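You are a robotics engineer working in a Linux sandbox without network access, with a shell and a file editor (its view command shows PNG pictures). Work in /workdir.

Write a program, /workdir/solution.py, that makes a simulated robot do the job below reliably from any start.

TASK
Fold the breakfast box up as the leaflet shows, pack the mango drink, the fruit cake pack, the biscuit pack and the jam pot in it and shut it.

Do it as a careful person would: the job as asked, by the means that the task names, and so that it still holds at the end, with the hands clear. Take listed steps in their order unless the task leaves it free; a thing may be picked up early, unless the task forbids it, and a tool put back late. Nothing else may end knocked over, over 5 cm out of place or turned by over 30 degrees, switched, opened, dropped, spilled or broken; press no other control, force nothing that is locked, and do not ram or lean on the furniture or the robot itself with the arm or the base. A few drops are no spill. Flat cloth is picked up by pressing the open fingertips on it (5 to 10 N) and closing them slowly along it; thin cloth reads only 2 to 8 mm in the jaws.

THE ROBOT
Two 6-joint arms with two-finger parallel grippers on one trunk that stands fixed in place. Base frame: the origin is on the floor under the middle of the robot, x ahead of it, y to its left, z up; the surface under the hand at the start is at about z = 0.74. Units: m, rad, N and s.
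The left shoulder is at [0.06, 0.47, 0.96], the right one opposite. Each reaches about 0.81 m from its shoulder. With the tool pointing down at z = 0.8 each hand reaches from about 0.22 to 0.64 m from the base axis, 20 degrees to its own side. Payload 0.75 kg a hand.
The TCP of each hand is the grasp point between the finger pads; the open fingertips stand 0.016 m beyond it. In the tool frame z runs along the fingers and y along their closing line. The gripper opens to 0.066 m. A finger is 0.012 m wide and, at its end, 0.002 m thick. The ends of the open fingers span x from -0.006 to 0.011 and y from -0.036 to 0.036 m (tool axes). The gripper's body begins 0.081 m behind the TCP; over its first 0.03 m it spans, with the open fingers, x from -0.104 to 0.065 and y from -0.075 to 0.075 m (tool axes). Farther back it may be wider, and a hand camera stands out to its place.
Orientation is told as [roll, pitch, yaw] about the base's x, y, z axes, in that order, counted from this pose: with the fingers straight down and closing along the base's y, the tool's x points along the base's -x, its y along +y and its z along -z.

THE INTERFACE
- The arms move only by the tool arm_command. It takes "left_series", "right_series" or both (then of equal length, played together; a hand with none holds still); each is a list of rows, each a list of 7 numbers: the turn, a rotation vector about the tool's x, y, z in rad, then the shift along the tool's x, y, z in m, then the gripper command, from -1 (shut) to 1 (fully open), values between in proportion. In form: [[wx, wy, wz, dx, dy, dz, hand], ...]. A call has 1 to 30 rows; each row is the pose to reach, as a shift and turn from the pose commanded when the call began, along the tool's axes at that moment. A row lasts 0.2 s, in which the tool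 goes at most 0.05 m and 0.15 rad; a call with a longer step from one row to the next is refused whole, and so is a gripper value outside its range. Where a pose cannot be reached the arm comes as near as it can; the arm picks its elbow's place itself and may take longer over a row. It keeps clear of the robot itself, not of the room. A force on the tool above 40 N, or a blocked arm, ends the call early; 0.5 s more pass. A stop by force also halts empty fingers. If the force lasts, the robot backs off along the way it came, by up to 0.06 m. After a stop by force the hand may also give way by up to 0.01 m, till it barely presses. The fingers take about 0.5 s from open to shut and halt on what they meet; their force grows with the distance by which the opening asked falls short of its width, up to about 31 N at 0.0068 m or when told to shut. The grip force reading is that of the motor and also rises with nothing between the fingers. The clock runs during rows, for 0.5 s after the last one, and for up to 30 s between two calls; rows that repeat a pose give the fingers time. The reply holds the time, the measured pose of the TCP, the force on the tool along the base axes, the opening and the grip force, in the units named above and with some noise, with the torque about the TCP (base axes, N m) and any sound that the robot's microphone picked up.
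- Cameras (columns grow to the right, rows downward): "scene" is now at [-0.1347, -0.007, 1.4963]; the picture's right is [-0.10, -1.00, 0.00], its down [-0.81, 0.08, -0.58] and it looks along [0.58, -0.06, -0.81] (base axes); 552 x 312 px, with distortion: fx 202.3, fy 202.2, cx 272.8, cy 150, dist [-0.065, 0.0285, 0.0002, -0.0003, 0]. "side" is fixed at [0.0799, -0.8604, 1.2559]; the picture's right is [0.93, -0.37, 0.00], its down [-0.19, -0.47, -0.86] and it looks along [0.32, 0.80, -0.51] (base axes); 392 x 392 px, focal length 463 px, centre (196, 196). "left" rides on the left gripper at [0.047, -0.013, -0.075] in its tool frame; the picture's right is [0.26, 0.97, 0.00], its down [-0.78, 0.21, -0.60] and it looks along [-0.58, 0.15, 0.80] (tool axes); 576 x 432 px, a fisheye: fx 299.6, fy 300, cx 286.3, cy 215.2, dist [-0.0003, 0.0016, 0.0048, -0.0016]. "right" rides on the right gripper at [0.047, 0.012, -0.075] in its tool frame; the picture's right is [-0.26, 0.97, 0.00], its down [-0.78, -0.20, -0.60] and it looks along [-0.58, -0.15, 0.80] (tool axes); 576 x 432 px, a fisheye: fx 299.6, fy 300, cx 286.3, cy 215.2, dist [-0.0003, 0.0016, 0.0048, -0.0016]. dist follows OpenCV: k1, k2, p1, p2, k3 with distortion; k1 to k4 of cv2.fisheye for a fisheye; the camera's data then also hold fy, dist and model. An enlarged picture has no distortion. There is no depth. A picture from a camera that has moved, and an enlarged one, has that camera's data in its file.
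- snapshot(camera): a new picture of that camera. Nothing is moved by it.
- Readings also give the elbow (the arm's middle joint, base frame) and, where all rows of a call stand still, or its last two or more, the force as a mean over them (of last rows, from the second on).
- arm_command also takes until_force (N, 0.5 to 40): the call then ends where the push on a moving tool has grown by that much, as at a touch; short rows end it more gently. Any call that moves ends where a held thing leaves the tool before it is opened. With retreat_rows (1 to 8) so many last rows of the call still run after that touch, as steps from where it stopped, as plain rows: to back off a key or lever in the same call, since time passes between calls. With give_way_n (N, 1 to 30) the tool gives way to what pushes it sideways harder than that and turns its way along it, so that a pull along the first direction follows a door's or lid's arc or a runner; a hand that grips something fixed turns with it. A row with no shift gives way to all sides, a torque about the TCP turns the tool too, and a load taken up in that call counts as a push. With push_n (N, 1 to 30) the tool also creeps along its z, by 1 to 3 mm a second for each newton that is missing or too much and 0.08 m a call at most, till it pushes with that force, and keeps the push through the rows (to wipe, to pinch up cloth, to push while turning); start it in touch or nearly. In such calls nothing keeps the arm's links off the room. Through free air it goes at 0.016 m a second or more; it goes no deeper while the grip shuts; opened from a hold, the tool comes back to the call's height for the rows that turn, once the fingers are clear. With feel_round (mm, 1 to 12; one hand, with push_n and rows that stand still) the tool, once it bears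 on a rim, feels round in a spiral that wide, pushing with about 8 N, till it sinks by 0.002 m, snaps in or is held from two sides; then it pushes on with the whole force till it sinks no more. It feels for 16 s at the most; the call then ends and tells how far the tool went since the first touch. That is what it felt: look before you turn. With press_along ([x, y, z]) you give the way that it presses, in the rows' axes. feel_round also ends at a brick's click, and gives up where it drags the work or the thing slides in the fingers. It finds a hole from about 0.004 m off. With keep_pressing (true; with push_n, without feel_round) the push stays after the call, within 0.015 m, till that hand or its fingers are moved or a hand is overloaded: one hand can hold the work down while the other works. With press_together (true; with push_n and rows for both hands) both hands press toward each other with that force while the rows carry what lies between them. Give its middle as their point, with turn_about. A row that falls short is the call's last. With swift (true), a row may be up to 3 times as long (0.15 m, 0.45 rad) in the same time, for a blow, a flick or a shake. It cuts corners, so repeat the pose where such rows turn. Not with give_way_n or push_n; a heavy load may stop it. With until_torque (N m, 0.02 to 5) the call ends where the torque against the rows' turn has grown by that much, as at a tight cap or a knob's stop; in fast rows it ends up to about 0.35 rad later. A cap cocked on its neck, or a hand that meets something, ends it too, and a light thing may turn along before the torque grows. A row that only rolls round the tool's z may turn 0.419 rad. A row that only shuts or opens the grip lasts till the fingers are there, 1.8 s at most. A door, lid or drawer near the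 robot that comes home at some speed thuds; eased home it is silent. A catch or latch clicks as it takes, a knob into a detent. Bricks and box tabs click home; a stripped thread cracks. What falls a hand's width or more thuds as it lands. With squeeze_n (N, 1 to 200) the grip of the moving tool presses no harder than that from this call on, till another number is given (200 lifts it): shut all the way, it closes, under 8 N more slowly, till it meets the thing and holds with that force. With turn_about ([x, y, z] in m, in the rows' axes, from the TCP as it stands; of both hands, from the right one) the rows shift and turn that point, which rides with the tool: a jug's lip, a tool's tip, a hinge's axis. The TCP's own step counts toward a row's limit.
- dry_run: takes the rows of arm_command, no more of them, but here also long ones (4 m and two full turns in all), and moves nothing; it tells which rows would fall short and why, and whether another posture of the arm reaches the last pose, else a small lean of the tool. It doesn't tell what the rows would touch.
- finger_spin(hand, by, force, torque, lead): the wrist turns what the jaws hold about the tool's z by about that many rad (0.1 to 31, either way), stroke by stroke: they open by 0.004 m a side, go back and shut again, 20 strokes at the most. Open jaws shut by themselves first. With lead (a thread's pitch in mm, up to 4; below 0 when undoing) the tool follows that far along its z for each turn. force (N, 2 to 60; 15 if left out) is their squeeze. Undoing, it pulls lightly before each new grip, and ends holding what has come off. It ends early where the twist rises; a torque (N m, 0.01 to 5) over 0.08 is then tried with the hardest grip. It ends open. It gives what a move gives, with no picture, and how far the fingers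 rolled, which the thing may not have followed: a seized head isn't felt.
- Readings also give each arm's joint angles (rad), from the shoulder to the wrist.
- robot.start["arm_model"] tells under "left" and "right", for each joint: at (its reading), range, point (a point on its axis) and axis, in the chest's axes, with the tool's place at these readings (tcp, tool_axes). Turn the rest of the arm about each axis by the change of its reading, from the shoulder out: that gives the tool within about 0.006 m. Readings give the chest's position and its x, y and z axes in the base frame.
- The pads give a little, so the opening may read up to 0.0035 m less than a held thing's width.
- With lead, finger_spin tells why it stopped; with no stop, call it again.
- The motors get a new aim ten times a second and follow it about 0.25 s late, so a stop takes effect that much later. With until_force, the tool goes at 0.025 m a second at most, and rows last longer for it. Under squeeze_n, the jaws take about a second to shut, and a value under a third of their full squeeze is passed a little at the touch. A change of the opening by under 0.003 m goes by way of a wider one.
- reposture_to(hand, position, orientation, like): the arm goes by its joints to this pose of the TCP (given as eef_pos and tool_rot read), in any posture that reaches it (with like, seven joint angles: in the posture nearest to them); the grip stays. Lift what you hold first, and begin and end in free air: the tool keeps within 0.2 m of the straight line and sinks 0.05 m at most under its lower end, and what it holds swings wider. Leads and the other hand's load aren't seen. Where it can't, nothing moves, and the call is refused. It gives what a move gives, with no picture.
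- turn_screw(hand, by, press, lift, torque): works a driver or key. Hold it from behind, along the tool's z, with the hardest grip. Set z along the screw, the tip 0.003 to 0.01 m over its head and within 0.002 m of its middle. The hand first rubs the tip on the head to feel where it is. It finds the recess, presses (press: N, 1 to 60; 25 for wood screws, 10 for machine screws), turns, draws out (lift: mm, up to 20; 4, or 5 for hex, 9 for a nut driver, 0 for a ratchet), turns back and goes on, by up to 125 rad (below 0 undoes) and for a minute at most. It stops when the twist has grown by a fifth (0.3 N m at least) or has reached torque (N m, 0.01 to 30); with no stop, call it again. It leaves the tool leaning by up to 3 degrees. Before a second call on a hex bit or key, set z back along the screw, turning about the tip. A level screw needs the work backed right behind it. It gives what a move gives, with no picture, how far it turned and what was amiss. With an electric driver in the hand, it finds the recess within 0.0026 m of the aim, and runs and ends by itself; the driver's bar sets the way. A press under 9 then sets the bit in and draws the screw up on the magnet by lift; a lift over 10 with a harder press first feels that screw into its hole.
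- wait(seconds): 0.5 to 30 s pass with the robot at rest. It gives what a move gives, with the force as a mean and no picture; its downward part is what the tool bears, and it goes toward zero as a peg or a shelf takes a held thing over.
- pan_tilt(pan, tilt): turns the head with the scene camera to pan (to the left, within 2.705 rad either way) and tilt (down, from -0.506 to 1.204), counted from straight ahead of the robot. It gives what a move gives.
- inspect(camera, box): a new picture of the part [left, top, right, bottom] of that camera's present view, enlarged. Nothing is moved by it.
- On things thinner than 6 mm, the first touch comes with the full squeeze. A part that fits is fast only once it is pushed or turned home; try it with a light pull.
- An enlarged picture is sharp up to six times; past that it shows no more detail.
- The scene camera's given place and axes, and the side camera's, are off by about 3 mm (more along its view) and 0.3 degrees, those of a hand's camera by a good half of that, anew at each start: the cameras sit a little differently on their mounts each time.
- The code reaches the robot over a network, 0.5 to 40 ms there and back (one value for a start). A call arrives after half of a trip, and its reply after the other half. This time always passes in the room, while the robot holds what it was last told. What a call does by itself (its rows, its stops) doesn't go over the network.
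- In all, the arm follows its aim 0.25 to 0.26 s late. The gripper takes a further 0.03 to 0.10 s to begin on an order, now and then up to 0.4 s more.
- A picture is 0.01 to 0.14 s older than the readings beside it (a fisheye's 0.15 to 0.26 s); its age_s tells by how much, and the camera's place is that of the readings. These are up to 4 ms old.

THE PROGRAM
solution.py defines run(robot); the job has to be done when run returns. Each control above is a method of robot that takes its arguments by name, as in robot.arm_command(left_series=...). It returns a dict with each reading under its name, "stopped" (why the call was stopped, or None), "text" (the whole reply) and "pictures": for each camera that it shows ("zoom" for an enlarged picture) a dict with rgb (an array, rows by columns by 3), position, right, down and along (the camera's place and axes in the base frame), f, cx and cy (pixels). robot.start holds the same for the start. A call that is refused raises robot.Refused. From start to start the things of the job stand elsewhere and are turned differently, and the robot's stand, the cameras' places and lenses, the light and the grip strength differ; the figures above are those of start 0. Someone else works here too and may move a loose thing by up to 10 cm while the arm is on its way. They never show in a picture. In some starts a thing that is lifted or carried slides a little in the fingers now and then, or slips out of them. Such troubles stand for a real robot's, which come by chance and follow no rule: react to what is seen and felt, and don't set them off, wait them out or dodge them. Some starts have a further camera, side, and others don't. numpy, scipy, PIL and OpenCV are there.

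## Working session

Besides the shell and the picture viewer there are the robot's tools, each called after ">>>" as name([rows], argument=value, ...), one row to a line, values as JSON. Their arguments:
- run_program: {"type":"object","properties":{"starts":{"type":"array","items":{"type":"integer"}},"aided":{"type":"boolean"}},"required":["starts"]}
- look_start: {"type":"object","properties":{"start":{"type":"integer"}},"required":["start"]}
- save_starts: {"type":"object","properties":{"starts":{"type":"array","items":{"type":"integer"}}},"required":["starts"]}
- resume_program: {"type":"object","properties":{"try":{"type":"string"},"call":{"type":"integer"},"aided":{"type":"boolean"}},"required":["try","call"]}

Start 0 reads:
time_s: 0.0
left_eef_pos: [0.3316, 0.125, 1.0059]
left_tool_rot: [0.01, 0.009, -0.002]
left_contact_force: [-1.6, 0.1, -0.7]
left_torque: [-0.04, 0.0, 0.0]
left_finger_gap: 0.066
left_finger_force: 0.2
left_joint angles: [0.904, 0.29, 0.0, 1.363, 0.0, 1.503, 0.902]
left_elbow: [0.148, 0.358, 1.2298]
right_eef_pos: [0.3346, -0.1146, 0.9831]
right_tool_rot: [-0.011, 0.007, 0.002]
right_contact_force: [0.0, -0.1, -0.3]
right_torque: [-0.02, 0.03, 0.0]
right_finger_gap: 0.066
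right_finger_force: 0.1
right_joint angles: [0.913, 0.333, 0.0, 1.374, 0.0, 1.447, 0.909]
right_elbow: [0.154, -0.348, 1.2242]
chest position: [0.0001, -0.0002, 0.9601]
chest axes: [[1.0, 0.0, 0.0], [0.0, 1.0, 0.0], [0.0, 0.0, 1.0]]
head pan, tilt: [-0.096, 0.951]
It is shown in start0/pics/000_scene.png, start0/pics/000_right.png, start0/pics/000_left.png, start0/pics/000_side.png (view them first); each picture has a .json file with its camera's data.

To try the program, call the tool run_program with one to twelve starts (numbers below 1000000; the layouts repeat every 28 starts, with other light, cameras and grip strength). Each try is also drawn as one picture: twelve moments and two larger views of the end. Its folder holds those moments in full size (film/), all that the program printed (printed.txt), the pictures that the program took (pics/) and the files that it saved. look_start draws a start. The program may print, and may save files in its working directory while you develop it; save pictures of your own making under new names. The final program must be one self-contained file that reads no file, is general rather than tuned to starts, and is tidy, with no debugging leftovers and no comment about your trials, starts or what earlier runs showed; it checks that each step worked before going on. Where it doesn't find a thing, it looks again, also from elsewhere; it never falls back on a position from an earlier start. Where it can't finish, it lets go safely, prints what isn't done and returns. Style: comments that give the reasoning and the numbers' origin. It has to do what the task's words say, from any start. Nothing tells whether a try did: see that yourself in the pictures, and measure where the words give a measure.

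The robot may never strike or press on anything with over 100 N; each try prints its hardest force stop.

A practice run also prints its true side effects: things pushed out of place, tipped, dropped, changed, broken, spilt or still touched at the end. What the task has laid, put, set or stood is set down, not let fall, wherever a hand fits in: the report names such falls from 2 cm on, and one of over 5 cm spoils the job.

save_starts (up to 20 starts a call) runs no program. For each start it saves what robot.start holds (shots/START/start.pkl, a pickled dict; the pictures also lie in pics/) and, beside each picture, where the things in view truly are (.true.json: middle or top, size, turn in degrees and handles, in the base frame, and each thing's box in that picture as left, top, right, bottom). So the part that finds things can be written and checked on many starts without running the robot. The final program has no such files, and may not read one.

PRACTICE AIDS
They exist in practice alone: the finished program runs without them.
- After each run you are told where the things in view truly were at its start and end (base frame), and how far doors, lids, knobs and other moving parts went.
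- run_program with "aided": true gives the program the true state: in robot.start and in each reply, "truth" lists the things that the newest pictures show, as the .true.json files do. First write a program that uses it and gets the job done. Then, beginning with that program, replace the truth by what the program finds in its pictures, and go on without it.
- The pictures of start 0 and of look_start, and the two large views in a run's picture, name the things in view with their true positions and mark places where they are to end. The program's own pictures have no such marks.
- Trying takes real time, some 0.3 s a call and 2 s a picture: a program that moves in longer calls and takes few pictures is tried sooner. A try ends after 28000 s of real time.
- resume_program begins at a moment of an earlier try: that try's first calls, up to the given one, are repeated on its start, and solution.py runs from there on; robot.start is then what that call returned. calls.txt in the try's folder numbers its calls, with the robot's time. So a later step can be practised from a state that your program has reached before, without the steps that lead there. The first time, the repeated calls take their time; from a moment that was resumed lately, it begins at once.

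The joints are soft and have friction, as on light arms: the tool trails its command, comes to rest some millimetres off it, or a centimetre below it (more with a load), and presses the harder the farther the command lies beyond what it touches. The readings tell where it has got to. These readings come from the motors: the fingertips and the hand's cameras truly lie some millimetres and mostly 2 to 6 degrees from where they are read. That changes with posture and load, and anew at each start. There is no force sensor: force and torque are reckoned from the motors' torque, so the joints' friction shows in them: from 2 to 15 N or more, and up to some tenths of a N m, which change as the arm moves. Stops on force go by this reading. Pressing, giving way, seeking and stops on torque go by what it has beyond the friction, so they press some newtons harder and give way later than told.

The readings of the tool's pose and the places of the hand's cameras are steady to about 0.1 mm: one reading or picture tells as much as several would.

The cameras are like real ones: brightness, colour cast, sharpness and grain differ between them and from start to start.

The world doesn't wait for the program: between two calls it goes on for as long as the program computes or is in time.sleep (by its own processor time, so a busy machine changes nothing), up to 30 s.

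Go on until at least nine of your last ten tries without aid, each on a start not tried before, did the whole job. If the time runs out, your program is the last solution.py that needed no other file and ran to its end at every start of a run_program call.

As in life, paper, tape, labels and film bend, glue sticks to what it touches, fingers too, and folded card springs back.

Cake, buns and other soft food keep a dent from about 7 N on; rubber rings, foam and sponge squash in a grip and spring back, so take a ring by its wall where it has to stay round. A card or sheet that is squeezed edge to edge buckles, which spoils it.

```bash
cd /workdir && ls -laR . | head -50 && cat start0/pics/*.json; nproc; free -g; python3 -c "import cv2, scipy, numpy; print(cv2.__version__, scipy.__version__, numpy.__version__)"
```

```text
.:
total 16
drwxr-xr-x  4 agent agent 4096 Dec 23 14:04 .
drwxr-xr-x 22 root  root  4096 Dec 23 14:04 ..
drwxr-xr-x  2 agent agent 4096 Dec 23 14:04 pics
drwxr-xr-x  3 agent agent 4096 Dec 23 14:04 start0

./pics:
total 8
drwxr-xr-x 2 agent agent 4096 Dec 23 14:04 .
drwxr-xr-x 4 agent agent 4096 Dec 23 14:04 ..

./start0:
total 12
drwxr-xr-x 3 agent agent 4096 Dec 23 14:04 .
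drwxr-xr-x 4 agent agent 4096 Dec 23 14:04 ..
drwxr-xr-x 2 agent agent 4096 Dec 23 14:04 pics

./start0/pics:
total 1132
drwxr-xr-x 2 agent agent   4096 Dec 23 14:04 .
drwxr-xr-x 3 agent agent   4096 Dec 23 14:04 ..
-rw-r--r-- 1 agent agent    275 Jan  1  1970 000_left.json
-rw-r--r-- 1 agent agent 357257 Jan  1  1970 000_left.png
-rw-r--r-- 1 agent agent    276 Jan  1  1970 000_right.json
-rw-r--r-- 1 agent agent 287900 Jan  1  1970 000_right.png
-rw-r--r-- 1 agent agent    278 Jan  1  1970 000_scene.json
-rw-r--r-- 1 agent agent 233076 Jan  1  1970 000_scene.png
-rw-r--r-- 1 agent agent    198 Jan  1  1970 000_side.json
-rw-r--r-- 1 agent agent 249601 Jan  1  1970 000_side.png
{"position": [0.2852, 0.1111, 1.0821], "right": [-0.2543, 0.9671, 0.0128], "down": [0.7813, 0.1976, 0.5921], "along": [0.5701, 0.1606, -0.8058], "f": 299.6, "cx": 286.3, "cy": 215.2, "fy": 300.0, "dist": [-0.0003, 0.0016, 0.0048, -0.0016], "model": "fisheye", "age_s": 0.176}{"position": [0.2885, -0.1019, 1.0592], "right": [0.254, 0.9671, -0.012], "down": [0.7801, -0.1974, 0.5937], "along": [0.5718, -0.1601, -0.8046], "f": 299.6, "cx": 286.3, "cy": 215.2, "fy": 300.0, "dist": [-0.0003, 0.0016, 0.0048, -0.0016], "model": "fisheye", "age_s": 0.209}{"position": [-0.1347, -0.007, 1.4963], "right": [-0.0957, -0.9954, 0.0], "down": [-0.8101, 0.0779, -0.5811], "along": [0.5784, -0.0556, -0.8138], "f": 202.3, "cx": 272.8, "cy": 150.0, "fy": 202.2, "dist": [-0.065, 0.0285, 0.0002, -0.0003, 0], "model": "radial", "age_s": 0.026}{"position": [0.0799, -0.8604, 1.2559], "right": [0.9276, -0.3737, 0.0], "down": [-0.1888, -0.4686, -0.863], "along": [0.3225, 0.8005, -0.5051], "f": 462.7, "cx": 196.0, "cy": 196.0, "age_s": 0.081}2
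               total        used        free      shared  buff/cache   available
Mem:               3           0           3           0           0           3
Swap:              0           0           0
4.12.0 1.16.1 2.3.5
```

View /workdir/start0/pics/000_scene.png

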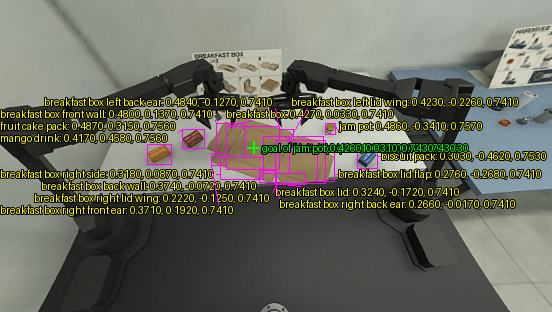

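View /workdir/start0/pics/000_right.png

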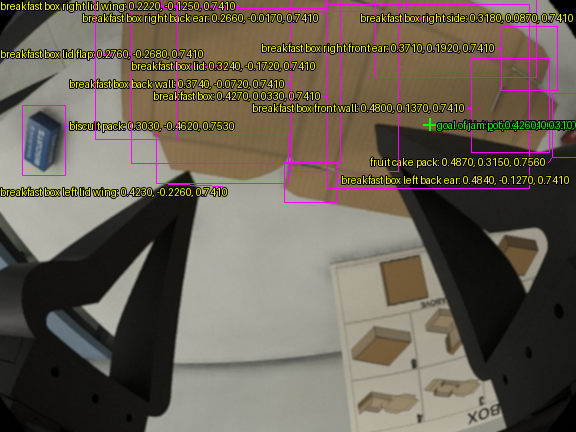

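View /workdir/start0/pics/000_left.png

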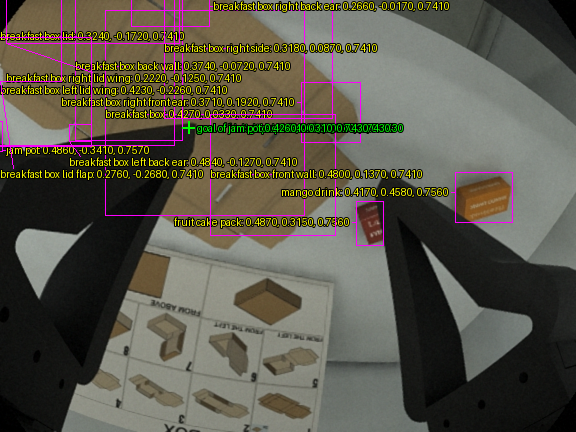

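View /workdir/start0/pics/000_side.png

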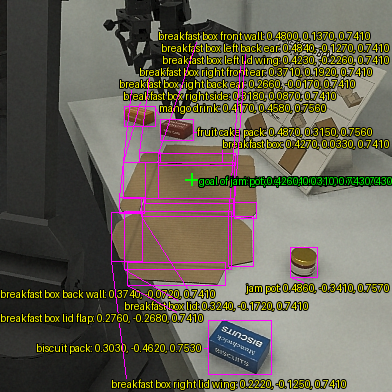

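>>> save_starts(starts=[0,1,2,3,4,5,6,7,8,9,10,11,12,13,14,15,16,17,18,19])

```text
shots/0: start.pkl, pics/000_scene.true.json, pics/000_right.true.json, pics/000_left.true.json, pics/000_side.true.json
shots/1: start.pkl, pics/000_scene.true.json, pics/000_right.true.json, pics/000_left.true.json, pics/000_side.true.json
shots/2: start.pkl, pics/000_scene.true.json, pics/000_right.true.json, pics/000_left.true.json, pics/000_side.true.json
shots/3: start.pkl, pics/000_scene.true.json, pics/000_right.true.json, pics/000_left.true.json, pics/000_side.true.json
shots/4: start.pkl, pics/000_scene.true.json, pics/000_right.true.json, pics/000_left.true.json, pics/000_side.true.json
shots/5: start.pkl, pics/000_scene.true.json, pics/000_right.true.json, pics/000_left.true.json, pics/000_side.true.json
shots/6: start.pkl, pics/000_scene.true.json, pics/000_right.true.json, pics/000_left.true.json, pics/000_side.true.json
shots/7: start.pkl, pics/000_scene.true.json, pics/000_right.true.json, pics/000_left.true.json, pics/000_side.true.json
shots/8: start.pkl, pics/000_scene.true.json, pics/000_right.true.json, pics/000_left.true.json, pics/000_side.true.json
shots/9: start.pkl, pics/000_scene.true.json, pics/000_right.true.json, pics/000_left.true.json, pics/000_side.true.json
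shots/10: start.pkl, pics/000_scene.true.json, pics/000_right.true.json, pics/000_left.true.json, pics/000_side.true.json
shots/11: start.pkl, pics/000_scene.true.json, pics/000_right.true.json, pics/000_left.true.json, pics/000_side.true.json
shots/12: start.pkl, pics/000_scene.true.json, pics/000_right.true.json, pics/000_left.true.json, pics/000_side.true.json
shots/13: start.pkl, pics/000_scene.true.json, pics/000_right.true.json, pics/000_left.true.json, pics/000_side.true.json
shots/14: start.pkl, pics/000_scene.true.json, pics/000_right.true.json, pics/000_left.true.json, pics/000_side.true.json
shots/15: start.pkl, pics/000_scene.true.json, pics/000_right.true.json, pics/000_left.true.json, pics/000_side.true.json
shots/16: start.pkl, pics/000_scene.true.json, pics/000_right.true.json, pics/000_left.true.json, pics/000_side.true.json
shots/17: start.pkl, pics/000_scene.true.json, pics/000_right.true.json, pics/000_left.true.json, pics/000_side.true.json
shots/18: start.pkl, pics/000_scene.true.json, pics/000_right.true.json, pics/000_left.true.json, pics/000_side.true.json
shots/19: start.pkl, pics/000_scene.true.json, pics/000_right.true.json, pics/000_left.true.json, pics/000_side.true.json
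```

>>> save_starts(starts=[20,21,22,23,24,25,26,27])

```text
shots/20: start.pkl, pics/000_scene.true.json, pics/000_right.true.json, pics/000_left.true.json, pics/000_side.true.json
shots/21: start.pkl, pics/000_scene.true.json, pics/000_right.true.json, pics/000_left.true.json, pics/000_side.true.json
shots/22: start.pkl, pics/000_scene.true.json, pics/000_right.true.json, pics/000_left.true.json, pics/000_side.true.json
shots/23: start.pkl, pics/000_scene.true.json, pics/000_right.true.json, pics/000_left.true.json, pics/000_side.true.json
shots/24: start.pkl, pics/000_scene.true.json, pics/000_right.true.json, pics/000_left.true.json, pics/000_side.true.json
shots/25: start.pkl, pics/000_scene.true.json, pics/000_right.true.json, pics/000_left.true.json, pics/000_side.true.json
shots/26: start.pkl, pics/000_scene.true.json, pics/000_right.true.json, pics/000_left.true.json, pics/000_side.true.json
shots/27: start.pkl, pics/000_scene.true.json, pics/000_right.true.json, pics/000_left.true.json, pics/000_side.true.json
```

```bash
cd /workdir && ls shots/0 shots/0/pics; python3 -c "
import json,pickle
for e in json.load(open('shots/0/pics/000_scene.true.json')): print(e)
" ; cat shots/0/pics/000_scene.true.json | head -c 600; python3 -c "
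import pickle
d=pickle.load(open('shots/0/start.pkl','rb'))
for k,v in d.items():
    if k=='pictures':
        for c,p in v.items(): print(c,{a:(b.shape if a=='rgb' else b) for a,b in p.items()})
    else: print(k,v)
"
```

```text
shots/0:
pics
start.pkl

shots/0/pics:
000_left.json
000_left.png
000_left.true.json
000_right.json
000_right.png
000_right.true.json
000_scene.json
000_scene.png
000_scene.true.json
000_side.json
000_side.png
000_side.true.json
time_s
things
{"time_s": 0.0, "things": [{"name": "breakfast box", "centre": [0.427, 0.033, 0.741], "size": [0.193, 0.183, 0.003], "yaw": 153.0, "tilt": 0, "foot_top_z": [0.74, 0.743], "box": [226, 126, 279, 169]}, {"name": "mango drink", "centre": [0.417, 0.458, 0.756], "size": [0.084, 0.046, 0.033], "yaw": -59.0, "tilt": 0, "foot_top_z": [0.74, 0.773], "box": [147, 144, 171, 164]}, {"name": "breakfast box inside", "top": [0.426, 0.031, 0.743], "size": [0.166, 0.146], "yaw": 153.0}, {"name": "fruit cake pack", "centre": [0.487, 0.315, 0.756], "size": [0.08, 0.05, 0.032], "yaw": 129.0, "tilt": 0, "foot_top_stopped None
text time_s: 0.0
left_eef_pos: [0.3316, 0.125, 1.0059]
left_tool_rot: [0.01, 0.009, -0.002]
left_contact_force: [-1.6, 0.1, -0.7]
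left_torque: [-0.04, 0.0, 0.0]
left_finger_gap: 0.066
left_finger_force: 0.2
left_joint angles: [0.904, 0.29, 0.0, 1.363, 0.0, 1.503, 0.902]
left_elbow: [0.148, 0.358, 1.2298]
right_eef_pos: [0.3346, -0.1146, 0.9831]
right_tool_rot: [-0.011, 0.007, 0.002]
right_contact_force: [0.0, -0.1, -0.3]
right_torque: [-0.02, 0.03, 0.0]
right_finger_gap: 0.066
right_finger_force: 0.1
right_joint angles: [0.913, 0.333, 0.0, 1.374, 0.0, 1.447, 0.909]
right_elbow: [0.154, -0.348, 1.2242]
chest position: [0.0001, -0.0002, 0.9601]
chest axes: [[1.0, 0.0, 0.0], [0.0, 1.0, 0.0], [0.0, 0.0, 1.0]]
head pan, tilt: [-0.096, 0.951]
time_s 0.0
left_eef_pos [0.3316, 0.125, 1.0059]
left_tool_rot [0.01, 0.009, -0.002]
left_contact_force [-1.6, 0.1, -0.7]
left_torque [-0.04, 0.0, 0.0]
left_finger_gap 0.066
left_finger_force 0.2
left_joint angles [0.904, 0.29, 0.0, 1.363, 0.0, 1.503, 0.902]
left_elbow [0.148, 0.358, 1.2298]
right_eef_pos [0.3346, -0.1146, 0.9831]
right_tool_rot [-0.011, 0.007, 0.002]
right_contact_force [0.0, -0.1, -0.3]
right_torque [-0.02, 0.03, 0.0]
right_finger_gap 0.066
right_finger_force 0.1
right_joint angles [0.913, 0.333, 0.0, 1.374, 0.0, 1.447, 0.909]
right_elbow [0.154, -0.348, 1.2242]
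chest position [0.0001, -0.0002, 0.9601]
chest axes [[1.0, 0.0, 0.0], [0.0, 1.0, 0.0], [0.0, 0.0, 1.0]]
head pan, tilt [-0.096, 0.951]
scene {'position': array([-0.1347, -0.007 ,  1.4963]), 'right': array([-0.0957, -0.9954,  0.    ]), 'down': array([-0.8101,  0.0779, -0.5811]), 'along': array([ 0.5784, -0.0556, -0.8138]), 'f': 202.3, 'cx': 272.8, 'cy': 150.0, 'fy': 202.2, 'dist': array([-0.065 ,  0.0285,  0.0002, -0.0003,  0.    ]), 'model': 'radial', 'age_s': 0.026, 'rgb': (312, 552, 3)}
right {'position': array([ 0.2885, -0.1019,  1.0592]), 'right': array([ 0.254 ,  0.9671, -0.012 ]), 'down': array([ 0.7801, -0.1974,  0.5937]), 'along': array([ 0.5718, -0.1601, -0.8046]), 'f': 299.6, 'cx': 286.3, 'cy': 215.2, 'fy': 300.0, 'dist': array([-0.0003,  0.0016,  0.0048, -0.0016]), 'model': 'fisheye', 'age_s': 0.209, 'rgb': (432, 576, 3)}
left {'position': array([0.2852, 0.1111, 1.0821]), 'right': array([-0.2543,  0.9671,  0.0128]), 'down': array([0.7813, 0.1976, 0.5921]), 'along': array([ 0.5701,  0.1606, -0.8058]), 'f': 299.6, 'cx': 286.3, 'cy': 215.2, 'fy': 300.0, 'dist': array([-0.0003,  0.0016,  0.0048, -0.0016]), 'model': 'fisheye', 'age_s': 0.176, 'rgb': (432, 576, 3)}
side {'position': array([ 0.0799, -0.8604,  1.2559]), 'right': array([ 0.9276, -0.3737,  0.    ]), 'down': array([-0.1888, -0.4686, -0.863 ]), 'along': array([ 0.3225,  0.8005, -0.5051]), 'f': 462.7, 'cx': 196.0, 'cy': 196.0, 'age_s': 0.081, 'rgb': (392, 392, 3)}
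arm_model {'left': {'at': [0.90391, 0.29042, 0.0, 1.36293, 0.00017, 1.50273, 0.90216], 'range': [[-3.05433, 3.05433], [-1.81514, 1.22173], [0.0, 0.0], [0.03491, 3.10669], [-3.05433, 3.05433], [-1.8326, 2.19911], [-3.05433, 3.05433]], 'point': [[0.06, 0.47, -0.048], [0.06, 0.47, 0.0], [0.06, 0.47, 0.0], [0.1484, 0.3577, 0.2704], [0.2717, 0.201, 0.2539], [0.3334, 0.1227, 0.2456], [0.3324, 0.1239, 0.1409]], 'axis': [[0.0, 0.0, -1.0], [0.7858, 0.6185, 0.0], [0.0, 0.0, 0.0], [0.7858, 0.6185, 0.0], [-0.6164, 0.7831, 0.0825], [0.7857, 0.6186, -0.0002], [0.0091, -0.0113, 0.9999]], 'slides': [False, False, False, False, False, False, False], 'tcp': [0.3316, 0.125, 0.0459], 'tool_axes': [[-1.0, 0.001, 0.0084], [0.0011, 0.9999, 0.0113], [-0.0083, 0.0113, -0.9999]]}, 'right': {'at': [0.91316, 0.33336, 0.0, 1.37427, -0.00087, 1.44653, 0.91001], 'range': [[-3.05433, 3.05433], [-1.81514, 1.22173], [0.0, 0.0], [0.03491, 3.10669], [-3.05433, 3.05433], [-1.8326, 2.19911], [-3.05433, 3.05433]], 'point': [[0.06, -0.47, -0.0481], [0.06, -0.47, 0.0], [0.06, -0.47, 0.0], [0.1544, -0.3478, 0.264], [0.2755, -0.191, 0.2367], [0.3361, -0.1126, 0.223], [0.3353, -0.1137, 0.1183]], 'axis': [[0.0, 0.0, 1.0], [-0.7914, 0.6113, 0.0], [0.0, 0.0, 0.0], [-0.7914, 0.6113, 0.0], [0.6056, 0.784, -0.1365], [-0.7915, 0.6112, -0.0008], [-0.0071, -0.0105, -0.9999]], 'slides': [False, False, False, False, False, False, False], 'tcp': [0.3347, -0.1147, 0.0233], 'tool_axes': [[-1.0, -0.0024, 0.0064], [-0.0025, 0.9999, -0.0105], [-0.0063, -0.0105, -0.9999]]}}
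```

```bash
cd /workdir && python3 -c "
from PIL import Image
W=Image.new('RGB',(4*480,7*240))
for s in range(28):
    im=Image.open(f'shots/{s}/pics/000_scene.png').crop((116,40,436,200)).resize((480,240),Image.LANCZOS)
    W.paste(im,((s%4)*480,(s//4)*240))
W.save('pics/all_scene.png')
"
```

```text
(no output)
```

View /workdir/pics/all_scene.png

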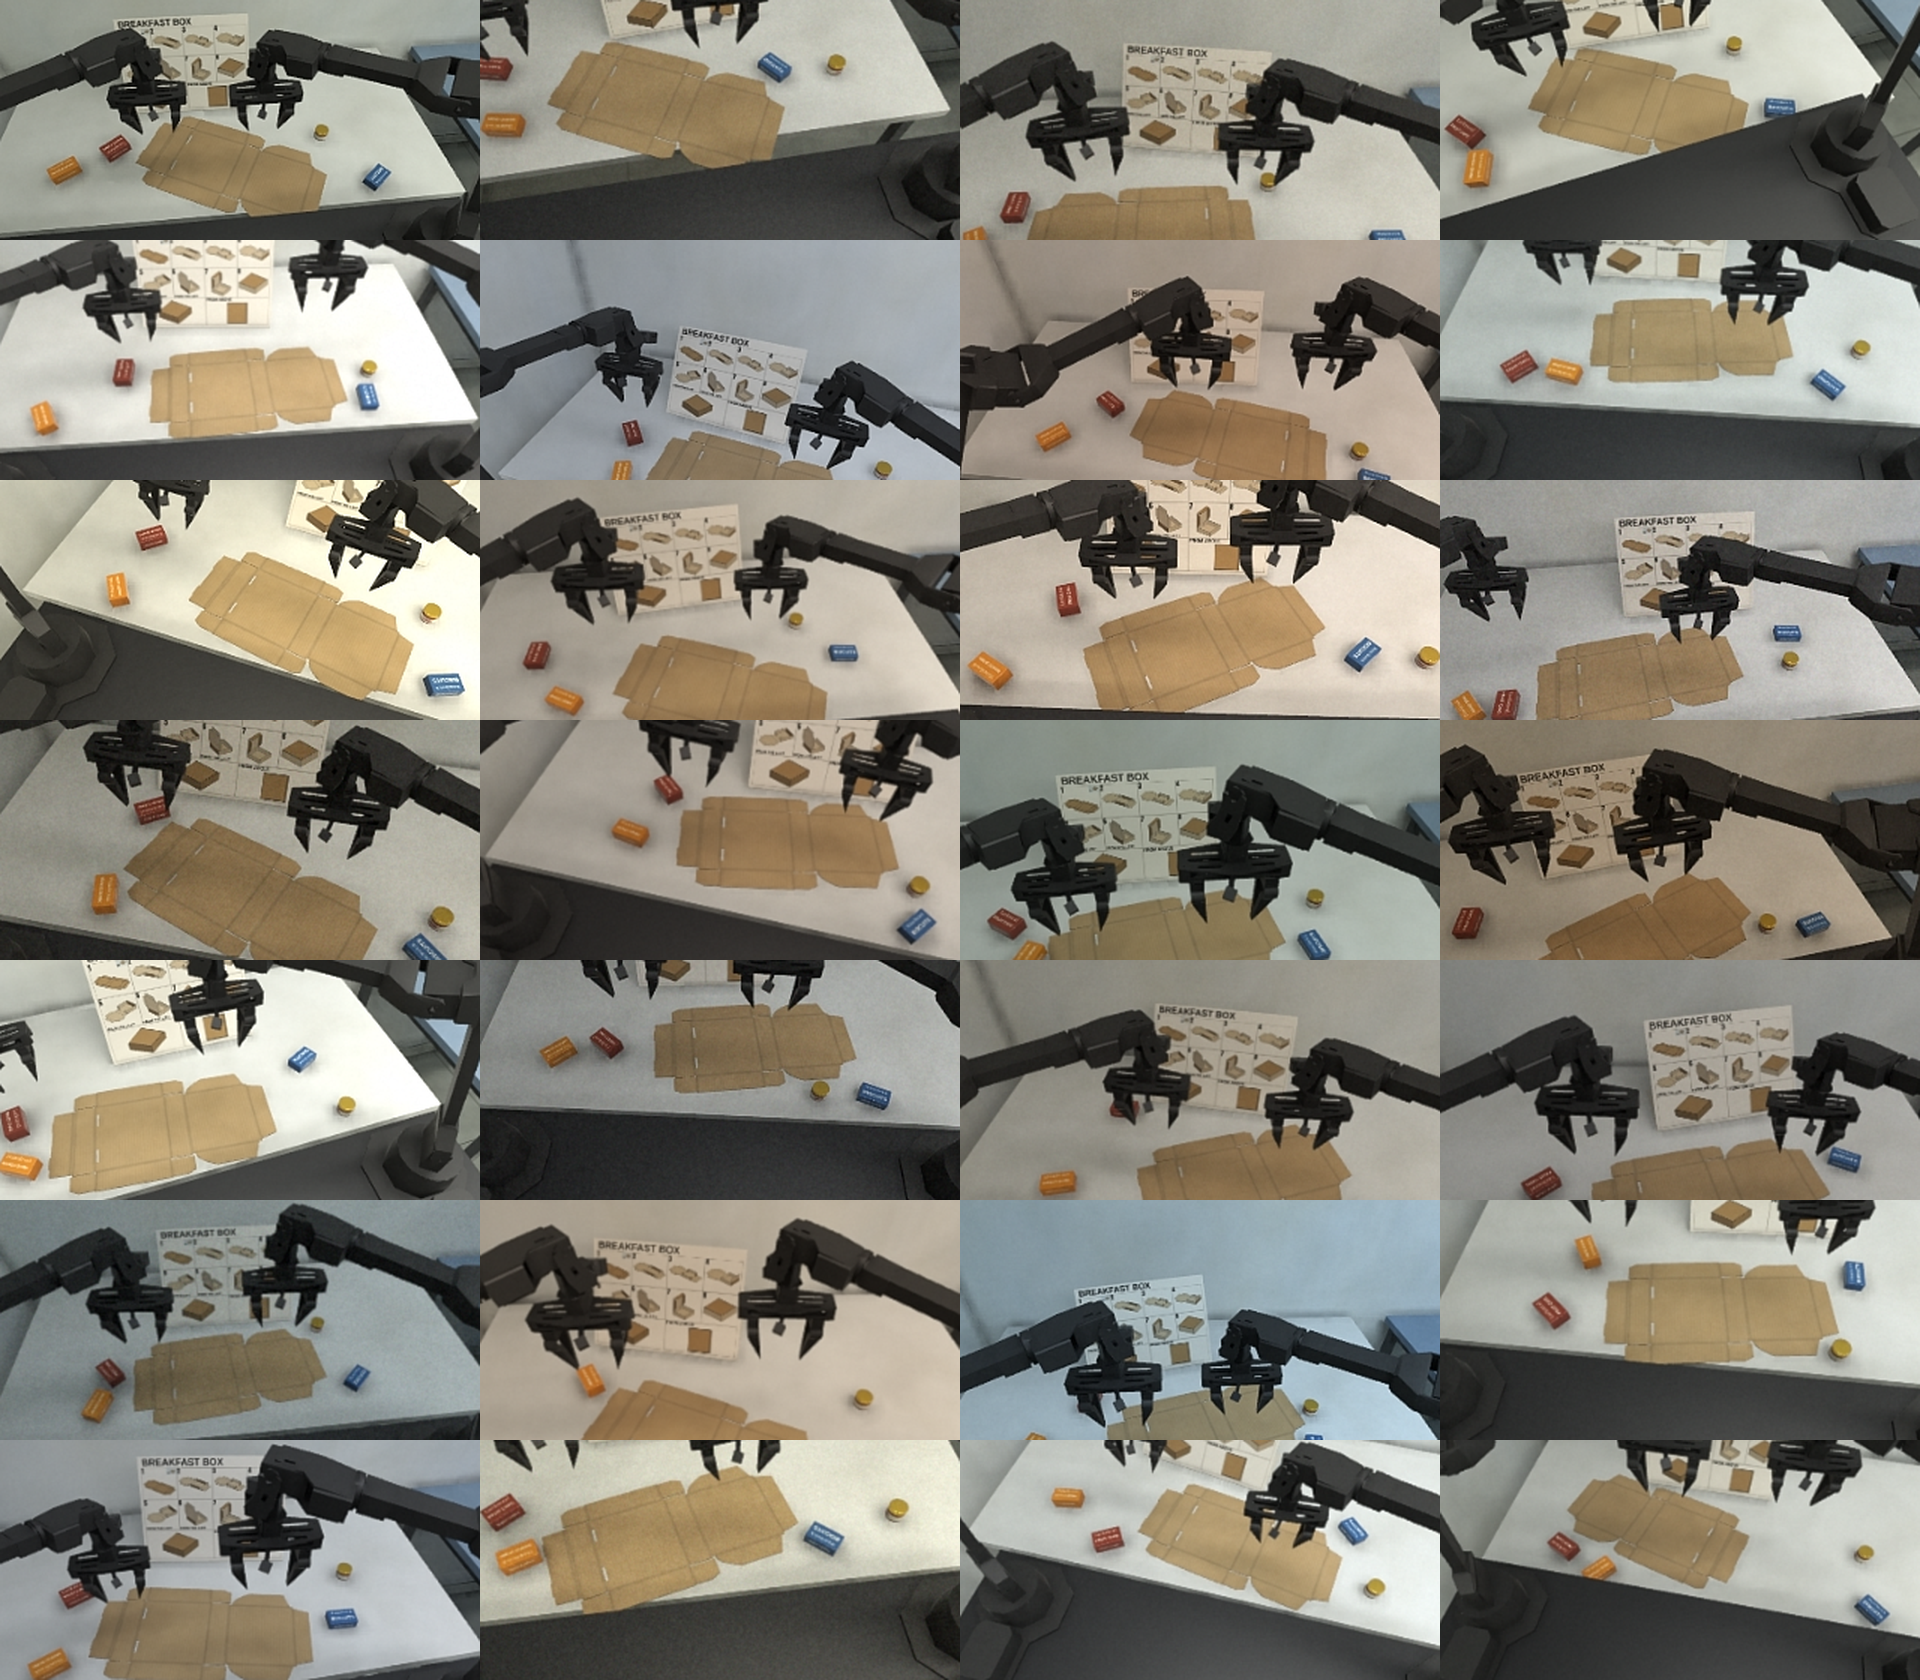

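```bash
cd /workdir && python3 -c "
import json,pickle,glob
def truth(s):
    T={}
    for f in glob.glob(f'shots/{s}/pics/*.true.json'):
        for e in json.load(open(f))['things']: T[e['name']]=e
    return T
for n,e in truth(0).items(): print({k:v for k,v in e.items() if k!='box'})
for s in range(28):
    T=truth(s)
    d=pickle.load(open(f'shots/{s}/start.pkl','rb'))
    print(s,'side' in d['pictures'],[(T[n]['centre'],T[n].get('yaw')) for n in ['breakfast box','mango drink','fruit cake pack','biscuit pack','jam pot']])
print(set(str([T[n]['size'] for n in ['breakfast box','mango drink','fruit cake pack','biscuit pack','jam pot']]) for T in map(truth,range(28))))
print(set(n for T in map(truth,range(28)) for n in T))
"
```

```text
{'name': 'breakfast box', 'centre': [0.427, 0.033, 0.741], 'size': [0.193, 0.183, 0.003], 'yaw': 153.0, 'tilt': 0, 'foot_top_z': [0.74, 0.743]}
{'name': 'mango drink', 'centre': [0.417, 0.458, 0.756], 'size': [0.084, 0.046, 0.033], 'yaw': -59.0, 'tilt': 0, 'foot_top_z': [0.74, 0.773]}
{'name': 'breakfast box inside', 'top': [0.426, 0.031, 0.743], 'size': [0.166, 0.146], 'yaw': 153.0}
{'name': 'fruit cake pack', 'centre': [0.487, 0.315, 0.756], 'size': [0.08, 0.05, 0.032], 'yaw': 129.0, 'tilt': 0, 'foot_top_z': [0.74, 0.772]}
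{'name': 'biscuit pack', 'centre': [0.303, -0.462, 0.753], 'size': [0.075, 0.045, 0.026], 'yaw': 128.0, 'tilt': 0, 'foot_top_z': [0.74, 0.766]}
{'name': 'jam pot', 'centre': [0.486, -0.341, 0.757], 'size': [0.043, 0.043, 0.035], 'yaw': 38.0, 'tilt': 0, 'foot_top_z': [0.74, 0.775]}
{'name': 'breakfast box back wall', 'centre': [0.374, -0.072, 0.741], 'moves': 'turns', 'axis': [-0.89, 0.45, 0.0], 'pivot': [0.386, -0.049, 0.741], 'now': -0.0, 'shut_open': [90.0, 0.0]}
{'name': 'breakfast box lid', 'centre': [0.324, -0.172, 0.741], 'moves': 'turns', 'axis': [-0.89, 0.45, 0.0], 'pivot': [0.363, -0.095, 0.741], 'now': 0.0, 'shut_open': [90.0, 0.0]}
{'name': 'breakfast box right side', 'centre': [0.318, 0.087, 0.741], 'moves': 'turns', 'axis': [0.45, 0.89, 0.0], 'pivot': [0.341, 0.076, 0.741], 'now': 0.0, 'shut_open': [90.0, 0.0]}
{'name': 'breakfast box right lid wing', 'centre': [0.222, -0.125, 0.741], 'handles': [[0.204, -0.129, 0.741]], 'moves': 'turns', 'axis': [0.45, 0.89, 0.0], 'pivot': [0.242, -0.131, 0.741], 'now': 0.0, 'shut_open': [90.0, 0.0]}
{'name': 'breakfast box right back ear', 'centre': [0.266, -0.017, 0.741], 'handles': [[0.259, -0.039, 0.741]], 'moves': 'turns', 'axis': [-0.89, 0.45, 0.0], 'pivot': [0.278, 0.009, 0.741], 'now': 0.0, 'shut_open': [90.0, 0.0]}
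{'name': 'breakfast box right front ear', 'centre': [0.371, 0.192, 0.741], 'handles': [[0.385, 0.211, 0.741]], 'moves': 'turns', 'axis': [0.89, -0.45, 0.0], 'pivot': [0.357, 0.166, 0.741], 'now': -0.0, 'shut_open': [90.0, 0.0]}
{'name': 'breakfast box left lid wing', 'centre': [0.423, -0.226, 0.741], 'handles': [[0.431, -0.243, 0.741]], 'moves': 'turns', 'axis': [-0.45, -0.89, 0.0], 'pivot': [0.406, -0.214, 0.741], 'now': 0.0, 'shut_open': [90.0, 0.0]}
{'name': 'breakfast box left back ear', 'centre': [0.484, -0.127, 0.741], 'handles': [[0.465, -0.142, 0.741]], 'moves': 'turns', 'axis': [-0.89, 0.45, 0.0], 'pivot': [0.497, -0.101, 0.741], 'now': 0.0, 'shut_open': [90.0, 0.0]}
{'name': 'breakfast box lid flap', 'centre': [0.276, -0.268, 0.741], 'handles': [[0.27, -0.281, 0.741]], 'moves': 'turns', 'axis': [-0.89, 0.45, 0.0], 'pivot': [0.285, -0.249, 0.741], 'now': 0.0, 'shut_open': [90.0, 0.0]}
{'name': 'breakfast box front wall', 'centre': [0.48, 0.137, 0.741], 'moves': 'turns', 'axis': [0.89, -0.45, 0.0], 'pivot': [0.468, 0.114, 0.741], 'now': -0.0, 'shut_open': [90.0, 0.0]}
0 True [([0.427, 0.033, 0.741], 153.0), ([0.417, 0.458, 0.756], -59.0), ([0.487, 0.315, 0.756], 129.0), ([0.303, -0.462, 0.753], 128.0), ([0.486, -0.341, 0.757], 38.0)]
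1 True [([0.453, 0.088, 0.741], 153.0), ([0.408, 0.4, 0.756], 78.0), ([0.591, 0.446, 0.756], -105.0), ([0.472, -0.266, 0.753], -144.0), ([0.45, -0.42, 0.757], -70.0)]
2 True [([0.413, 0.019, 0.741], -1.0), ([0.386, 0.488, 0.756], 24.0), ([0.501, 0.425, 0.756], 179.0), ([0.343, -0.496, 0.753], -93.0), ([0.547, -0.24, 0.757], 94.0)]
3 True [([0.427, -0.035, 0.741], 146.0), ([0.316, 0.313, 0.756], 167.0), ([0.431, 0.338, 0.756], -141.0), ([0.243, -0.44, 0.753], -114.0), ([0.476, -0.41, 0.757], 16.0)]
4 True [([0.383, 0.002, 0.741], -178.0), ([0.31, 0.485, 0.756], 27.0), ([0.453, 0.283, 0.756], 178.0), ([0.321, -0.413, 0.753], 177.0), ([0.415, -0.443, 0.757], 177.0)]
5 True [([0.427, 0.185, 0.741], 177.0), ([0.331, 0.451, 0.756], -160.0), ([0.493, 0.504, 0.756], 40.0), ([0.44, -0.276, 0.753], 117.0), ([0.572, -0.261, 0.757], -82.0)]
6 True [([0.406, -0.122, 0.741], -11.0), ([0.368, 0.458, 0.756], 133.0), ([0.505, 0.325, 0.756], -128.0), ([0.3, -0.43, 0.753], -105.0), ([0.389, -0.409, 0.757], -98.0)]
7 True [([0.462, 0.07, 0.741], -175.0), ([0.319, 0.318, 0.756], 78.0), ([0.329, 0.442, 0.756], -48.0), ([0.327, -0.371, 0.753], -134.0), ([0.445, -0.479, 0.757], 174.0)]
8 True [([0.403, 0.111, 0.741], 169.0), ([0.311, 0.506, 0.756], 35.0), ([0.515, 0.509, 0.756], 132.0), ([0.317, -0.327, 0.753], 112.0), ([0.508, -0.281, 0.757], -107.0)]
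9 True [([0.361, 0.012, 0.741], 159.0), ([0.327, 0.35, 0.756], -116.0), ([0.487, 0.461, 0.756], -2.0), ([0.421, -0.432, 0.753], -95.0), ([0.556, -0.32, 0.757], 13.0)]
10 True [([0.374, 0.068, 0.741], -155.0), ([0.298, 0.478, 0.756], 60.0), ([0.512, 0.349, 0.756], 18.0), ([0.372, -0.36, 0.753], 133.0), ([0.364, -0.505, 0.757], -141.0)]
11 True [([0.413, 0.111, 0.741], -173.0), ([0.347, 0.474, 0.756], 40.0), ([0.345, 0.378, 0.756], -179.0), ([0.513, -0.42, 0.753], -97.0), ([0.405, -0.391, 0.757], -173.0)]
12 True [([0.417, 0.165, 0.741], 158.0), ([0.322, 0.39, 0.756], -163.0), ([0.591, 0.371, 0.756], 124.0), ([0.305, -0.286, 0.753], 43.0), ([0.395, -0.323, 0.757], -144.0)]
13 True [([0.454, 0.052, 0.741], -169.0), ([0.385, 0.368, 0.756], -100.0), ([0.558, 0.322, 0.756], -133.0), ([0.292, -0.347, 0.753], -40.0), ([0.395, -0.351, 0.757], -149.0)]
14 True [([0.47, 0.091, 0.742], -169.0), ([0.443, 0.334, 0.756], -21.0), ([0.56, 0.41, 0.756], -123.0), ([0.436, -0.335, 0.753], 14.0), ([0.585, -0.381, 0.757], -67.0)]
15 True [([0.315, 0.034, 0.741], -159.0), ([0.241, 0.41, 0.756], 175.0), ([0.473, 0.421, 0.756], -8.0), ([0.294, -0.471, 0.753], 100.0), ([0.318, -0.35, 0.757], -151.0)]
16 True [([0.397, 0.087, 0.741], 174.0), ([0.37, 0.353, 0.756], -118.0), ([0.502, 0.369, 0.756], -169.0), ([0.487, -0.417, 0.753], 118.0), ([0.295, -0.455, 0.757], 159.0)]
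17 True [([0.455, 0.008, 0.741], -172.0), ([0.4, 0.467, 0.756], 131.0), ([0.436, 0.339, 0.756], 52.0), ([0.304, -0.38, 0.753], -111.0), ([0.308, -0.238, 0.757], -98.0)]
18 True [([0.383, 0.007, 0.741], -159.0), ([0.32, 0.413, 0.756], -74.0), ([0.608, 0.31, 0.756], -92.0), ([0.305, -0.343, 0.753], 139.0), ([0.322, -0.481, 0.757], 43.0)]
19 True [([0.455, -0.007, 0.741], -167.0), ([0.356, 0.326, 0.756], 119.0), ([0.482, 0.325, 0.756], 132.0), ([0.567, -0.435, 0.753], -116.0), ([0.35, -0.287, 0.757], -117.0)]
20 True [([0.436, 0.033, 0.741], -175.0), ([0.348, 0.32, 0.756], -20.0), ([0.458, 0.301, 0.756], 39.0), ([0.368, -0.412, 0.753], -47.0), ([0.588, -0.349, 0.757], -81.0)]
21 True [([0.359, 0.076, 0.741], 156.0), ([0.538, 0.295, 0.756], -150.0), ([0.257, 0.447, 0.756], -75.0), ([0.248, -0.396, 0.753], 84.0), ([0.44, -0.406, 0.757], 129.0)]
22 True [([0.475, 0.011, 0.741], -165.0), ([0.427, 0.418, 0.756], 159.0), ([0.603, 0.287, 0.756], -10.0), ([0.396, -0.352, 0.753], 174.0), ([0.537, -0.379, 0.757], -176.0)]
23 True [([0.378, 0.038, 0.741], -172.0), ([0.522, 0.314, 0.756], -151.0), ([0.329, 0.363, 0.756], 50.0), ([0.521, -0.378, 0.753], -3.0), ([0.292, -0.318, 0.757], -26.0)]
24 True [([0.429, 0.066, 0.741], 168.0), ([0.362, 0.365, 0.756], 116.0), ([0.587, 0.327, 0.756], -63.0), ([0.384, -0.376, 0.753], -93.0), ([0.546, -0.442, 0.757], -46.0)]
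25 True [([0.384, 0.101, 0.741], -167.0), ([0.371, 0.353, 0.756], 109.0), ([0.501, 0.404, 0.756], -55.0), ([0.333, -0.308, 0.753], 48.0), ([0.385, -0.491, 0.757], 157.0)]
26 True [([0.428, 0.111, 0.741], 169.0), ([0.435, 0.564, 0.756], -80.0), ([0.319, 0.39, 0.756], -58.0), ([0.525, -0.276, 0.753], 40.0), ([0.345, -0.336, 0.757], 142.0)]
27 True [([0.423, 0.114, 0.741], -15.0), ([0.241, 0.302, 0.756], -38.0), ([0.302, 0.43, 0.756], 65.0), ([0.273, -0.449, 0.753], -131.0), ([0.45, -0.437, 0.757], 170.0)]
{'[[0.193, 0.183, 0.003], [0.084, 0.046, 0.033], [0.08, 0.05, 0.032], [0.075, 0.045, 0.026], [0.043, 0.043, 0.035]]'}
{'breakfast box left front ear', 'breakfast box right side', 'breakfast box', 'breakfast box left back ear', 'breakfast box lid flap', 'breakfast box front wall', 'breakfast box inside', 'biscuit pack', 'breakfast box left lid wing', 'fruit cake pack', 'breakfast box left side', 'breakfast box right front ear', 'mango drink', 'breakfast box right back ear', 'breakfast box back wall', 'breakfast box lid', 'breakfast box wall top', 'breakfast box right lid wing', 'breakfast box inner wall', 'jam pot'}
```

```bash
cd /workdir && cat > solution.py <<'E'
import numpy as np, pickle
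def run(robot):
    L=[[0,0,0,0,0.03*i,-0.008*i,1] for i in range(1,10)]
    R=[[0,0,0,0,-0.03*i,-0.008*i,1] for i in range(1,10)]
    r=robot.arm_command(left_series=L,right_series=R)
    print(r['text'], r['pictures'].keys(), r.keys())
    r=robot.pan_tilt(pan=0,tilt=0.85)
    print(r['text'], r['pictures'].keys())
    out=[]
    for box in ([215,70,335,150],[190,125,370,215],[225,80,275,120],[265,80,315,120],[225,105,275,145],[265,105,315,145],[200,135,290,205],[270,135,360,205]):
        r=robot.inspect(camera='scene',box=box)
        print(r['text'], {k:(v if k!='rgb' else v.shape) for k,v in r['pictures']['zoom'].items()})
        out.append(r)
    print(r.get('truth'))
    pickle.dump(out,open('zooms.pkl','wb'))
E
```

```text
(no output)
```

>>> run_program(starts=[4], aided=true)

```text
start 4: the program ran to its end; ended at 4 s after 10 calls; force stops 0; side effects: none; picture: runs/003_start4/film.png
truly, at the start (base frame, m): breakfast box middle [0.383, 0.002, 0.741], turned -178.0 degrees; mango drink middle [0.31, 0.485, 0.756], turned 27.0 degrees; breakfast box inside top [0.383, 0.0, 0.743], turned -178.0 degrees; fruit cake pack middle [0.453, 0.283, 0.756], turned 178.0 degrees; biscuit pack middle [0.321, -0.413, 0.753], turned 177.0 degrees; jam pot middle [0.415, -0.443, 0.757], turned 177.0 degrees; breakfast box inner wall middle [0.377, 0.176, 0.741], turned to -0.0 degrees (shut 90.0, open 0.0); breakfast box wall top middle [0.378, 0.148, 0.741], turned to -0.0 degrees (shut 90.0, open 0.0); breakfast box front wall middle [0.379, 0.119, 0.741], turned to -0.0 degrees (shut 90.0, open 0.0); breakfast box right front ear middle [0.257, 0.115, 0.741], turned to -0.0 degrees (shut 90.0, open 0.0); breakfast box left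 front ear middle [0.501, 0.123, 0.741], turned to -0.0 degrees (shut 90.0, open 0.0); breakfast box lid middle [0.391, -0.227, 0.741], turned to 0.0 degrees (shut 90.0, open 0.0); breakfast box left lid wing middle [0.503, -0.227, 0.741], turned to 0.0 degrees (shut 90.0, open 0.0); breakfast box back wall middle [0.387, -0.115, 0.741], turned to -0.0 degrees (shut 90.0, open 0.0); breakfast box lid flap middle [0.395, -0.335, 0.741], turned to 0.0 degrees (shut 90.0, open 0.0); breakfast box right lid wing middle [0.279, -0.234, 0.741], turned to 0.0 degrees (shut 90.0, open 0.0)
truly, at the end (base frame, m): breakfast box middle [0.383, 0.002, 0.741], turned -178.0 degrees; mango drink middle [0.31, 0.485, 0.756], turned 27.0 degrees; breakfast box inside top [0.383, 0.0, 0.743], turned -178.0 degrees; fruit cake pack middle [0.453, 0.283, 0.756], turned 178.0 degrees; biscuit pack middle [0.321, -0.413, 0.753], turned 177.0 degrees; jam pot middle [0.415, -0.443, 0.757], turned 177.0 degrees; breakfast box lid flap middle [0.395, -0.335, 0.741], turned to 0.0 degrees (shut 90.0, open 0.0); breakfast box inner wall middle [0.377, 0.176, 0.741], turned to -0.0 degrees (shut 90.0, open 0.0); breakfast box wall top middle [0.378, 0.148, 0.741], turned to -0.0 degrees (shut 90.0, open 0.0); breakfast box lid middle [0.391, -0.227, 0.741], turned to 0.0 degrees (shut 90.0, open 0.0)
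truly, parts that move: breakfast box inner wall turns from 90 (shut) to 0 (open) degrees: -0 at the start, -0 to -0 on the way, -0 at the end; breakfast box wall top turns from 90 (shut) to 0 (open) degrees: -0 at the start, -0 to -0 on the way, -0 at the end; breakfast box front wall turns from 90 (shut) to 0 (open) degrees: -0 at the start, -0 to -0 on the way, -0 at the end; breakfast box right front ear turns from 90 (shut) to 0 (open) degrees: -0 at the start, -0 to -0 on the way, -0 at the end; breakfast box left front ear turns from 90 (shut) to 0 (open) degrees: -0 at the start, -0 to -0 on the way, -0 at the end; breakfast box lid turns from 90 (shut) to 0 (open) degrees: 0 at the start, 0 to 0 on the way, 0 at the end; breakfast box left lid wing turns from 90 (shut) to 0 (open) degrees: 0 at the start, 0 to 0 on the way, 0 at the end; breakfast box back wall turns from 90 (shut) to 0 (open) degrees: -0 at the start, -0 to -0 on the way, -0 at the end
-01,  1.0000e-04,  1.5039e+00]), 'right': array([ 0.0016, -1.    ,  0.    ]), 'down': array([-0.7511, -0.0012, -0.6602]), 'along': array([ 0.6602,  0.0011, -0.7511]), 'f': 1646.9, 'cx': 140.8, 'cy': 353.4, 'age_s': 0.028, 'rgb': (315, 552, 3)}
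4.44 times; it has an f, cx and cy of its own {'position': array([-1.288e-01,  1.000e-04,  1.504e+00]), 'right': array([ 0.0016, -1.    ,  0.    ]), 'down': array([-0.7511, -0.0012, -0.6602]), 'along': array([ 0.6602,  0.0011, -0.7511]), 'f': 937.6, 'cx': 400.8, 'cy': 67.2, 'age_s': 0.048, 'rgb': (315, 552, 3)}
4.43 times; it has an f, cx and cy of its own {'position': array([-1.288e-01,  1.000e-04,  1.504e+00]), 'right': array([ 0.0016, -1.    ,  0.    ]), 'down': array([-0.7511, -0.0012, -0.6602]), 'along': array([ 0.6602,  0.0011, -0.7511]), 'f': 935.4, 'cx': 86.2, 'cy': 67.1, 'age_s': 0.034, 'rgb': (315, 552, 3)}
[{'name': 'breakfast box', 'centre': [0.383, 0.002, 0.741], 'size': [0.193, 0.183, 0.003], 'yaw': -178.0, 'tilt': 0, 'foot_top_z': [0.74, 0.743]}, {'name': 'mango drink', 'centre': [0.31, 0.485, 0.756], 'size': [0.084, 0.046, 0.033], 'yaw': 27.0, 'tilt': 0, 'foot_top_z': [0.74, 0.773]}, {'name': 'breakfast box inside', 'top': [0.383, 0.0, 0.743], 'size': [0.166, 0.146], 'yaw': -178.0}, {'name': 'fruit cake pack', 'centre': [0.453, 0.283, 0.756], 'size': [0.08, 0.05, 0.032], 'yaw': 178.0, 'tilt': 0, 'foot_top_z': [0.74, 0.772]}, {'name': 'biscuit pack', 'centre': [0.321, -0.413, 0.753], 'size': [0.075, 0.045, 0.026], 'yaw': 177.0, 'tilt': 0, 'foot_top_z': [0.74, 0.766]}, {'name': 'jam pot', 'centre': [0.415, -0.443, 0.757], 'size': [0.043, 0.043, 0.035], 'yaw': 177.0, 'tilt': 0, 'foot_top_z': [0.74, 0.775]}, {'name': 'breakfast box lid flap', 'centre': [0.395, -0.335, 0.741], 'handles': [[0.395, -0.349, 0.741]], 'moves': 'turns', 'axis': [-1.0, -0.03, 0.0], 'pivot': [0.394, -0.314, 0.741], 'now': 0.0, 'shut_open': [90.0, 0.0]}, {'name': 'breakfast box inner wall', 'centre': [0.377, 0.176, 0.741], 'handles': [[0.377, 0.193, 0.741]], 'moves': 'turns', 'axis': [1.0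, 0.03, 0.0], 'pivot': [0.378, 0.151, 0.741], 'now': -0.0, 'shut_open': [90.0, 0.0]}, {'name': 'breakfast box wall top', 'centre': [0.378, 0.148, 0.741], 'moves': 'turns', 'axis': [1.0, 0.03, 0.0], 'pivot': [0.378, 0.144, 0.741], 'now': -0.0, 'shut_open': [90.0, 0.0]}, {'name': 'breakfast box lid', 'centre': [0.391, -0.227, 0.741], 'moves': 'turns', 'axis': [-1.0, -0.03, 0.0], 'pivot': [0.388, -0.141, 0.741], 'now': 0.0, 'shut_open': [90.0, 0.0]}]
```

```bash
cd /workdir && ls -R runs/003_start4; cat runs/003_start4/calls.txt; python3 -c "
import pickle
from PIL import Image
Z=pickle.load(open('runs/003_start4/zooms.pkl','rb'))
W=Image.new('RGB',(552*2,315*4))
for i,r in enumerate(Z):
    W.paste(Image.fromarray(r['pictures']['zoom']['rgb']),((i%2)*552,(i//2)*315))
W=W.resize((552*3,315*6),Image.LANCZOS)
W.save('pics/z.png')
"
```

```text
runs/003_start4:
calls.txt
film
film.png
pics
printed.txt
solution.py
zooms.pkl

runs/003_start4/film:
00_0s.png
01_0s.png
02_0s.png
03_0s.png
04_0s.png
05_0s.png
06_4s.png
07_4s.png
08_4s.png
09_4s.png
10_4s.png
11_4s.png

runs/003_start4/pics:
000_left.json
000_left.png
000_right.json
000_right.png
000_scene.json
000_scene.png
000_side.json
000_side.png
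003_zoom.json
003_zoom.png
004_zoom.json
004_zoom.png
005_zoom.json
005_zoom.png
006_zoom.json
006_zoom.png
007_zoom.json
007_zoom.png
008_zoom.json
008_zoom.png
009_zoom.json
009_zoom.png
010_zoom.json
010_zoom.png
1 2.4 s arm_command
2 3.5 s pan_tilt
3 3.5 s inspect
4 3.5 s inspect
5 3.5 s inspect
6 3.5 s inspect
7 3.5 s inspect
8 3.5 s inspect
9 3.6 s inspect
10 3.6 s inspect
```

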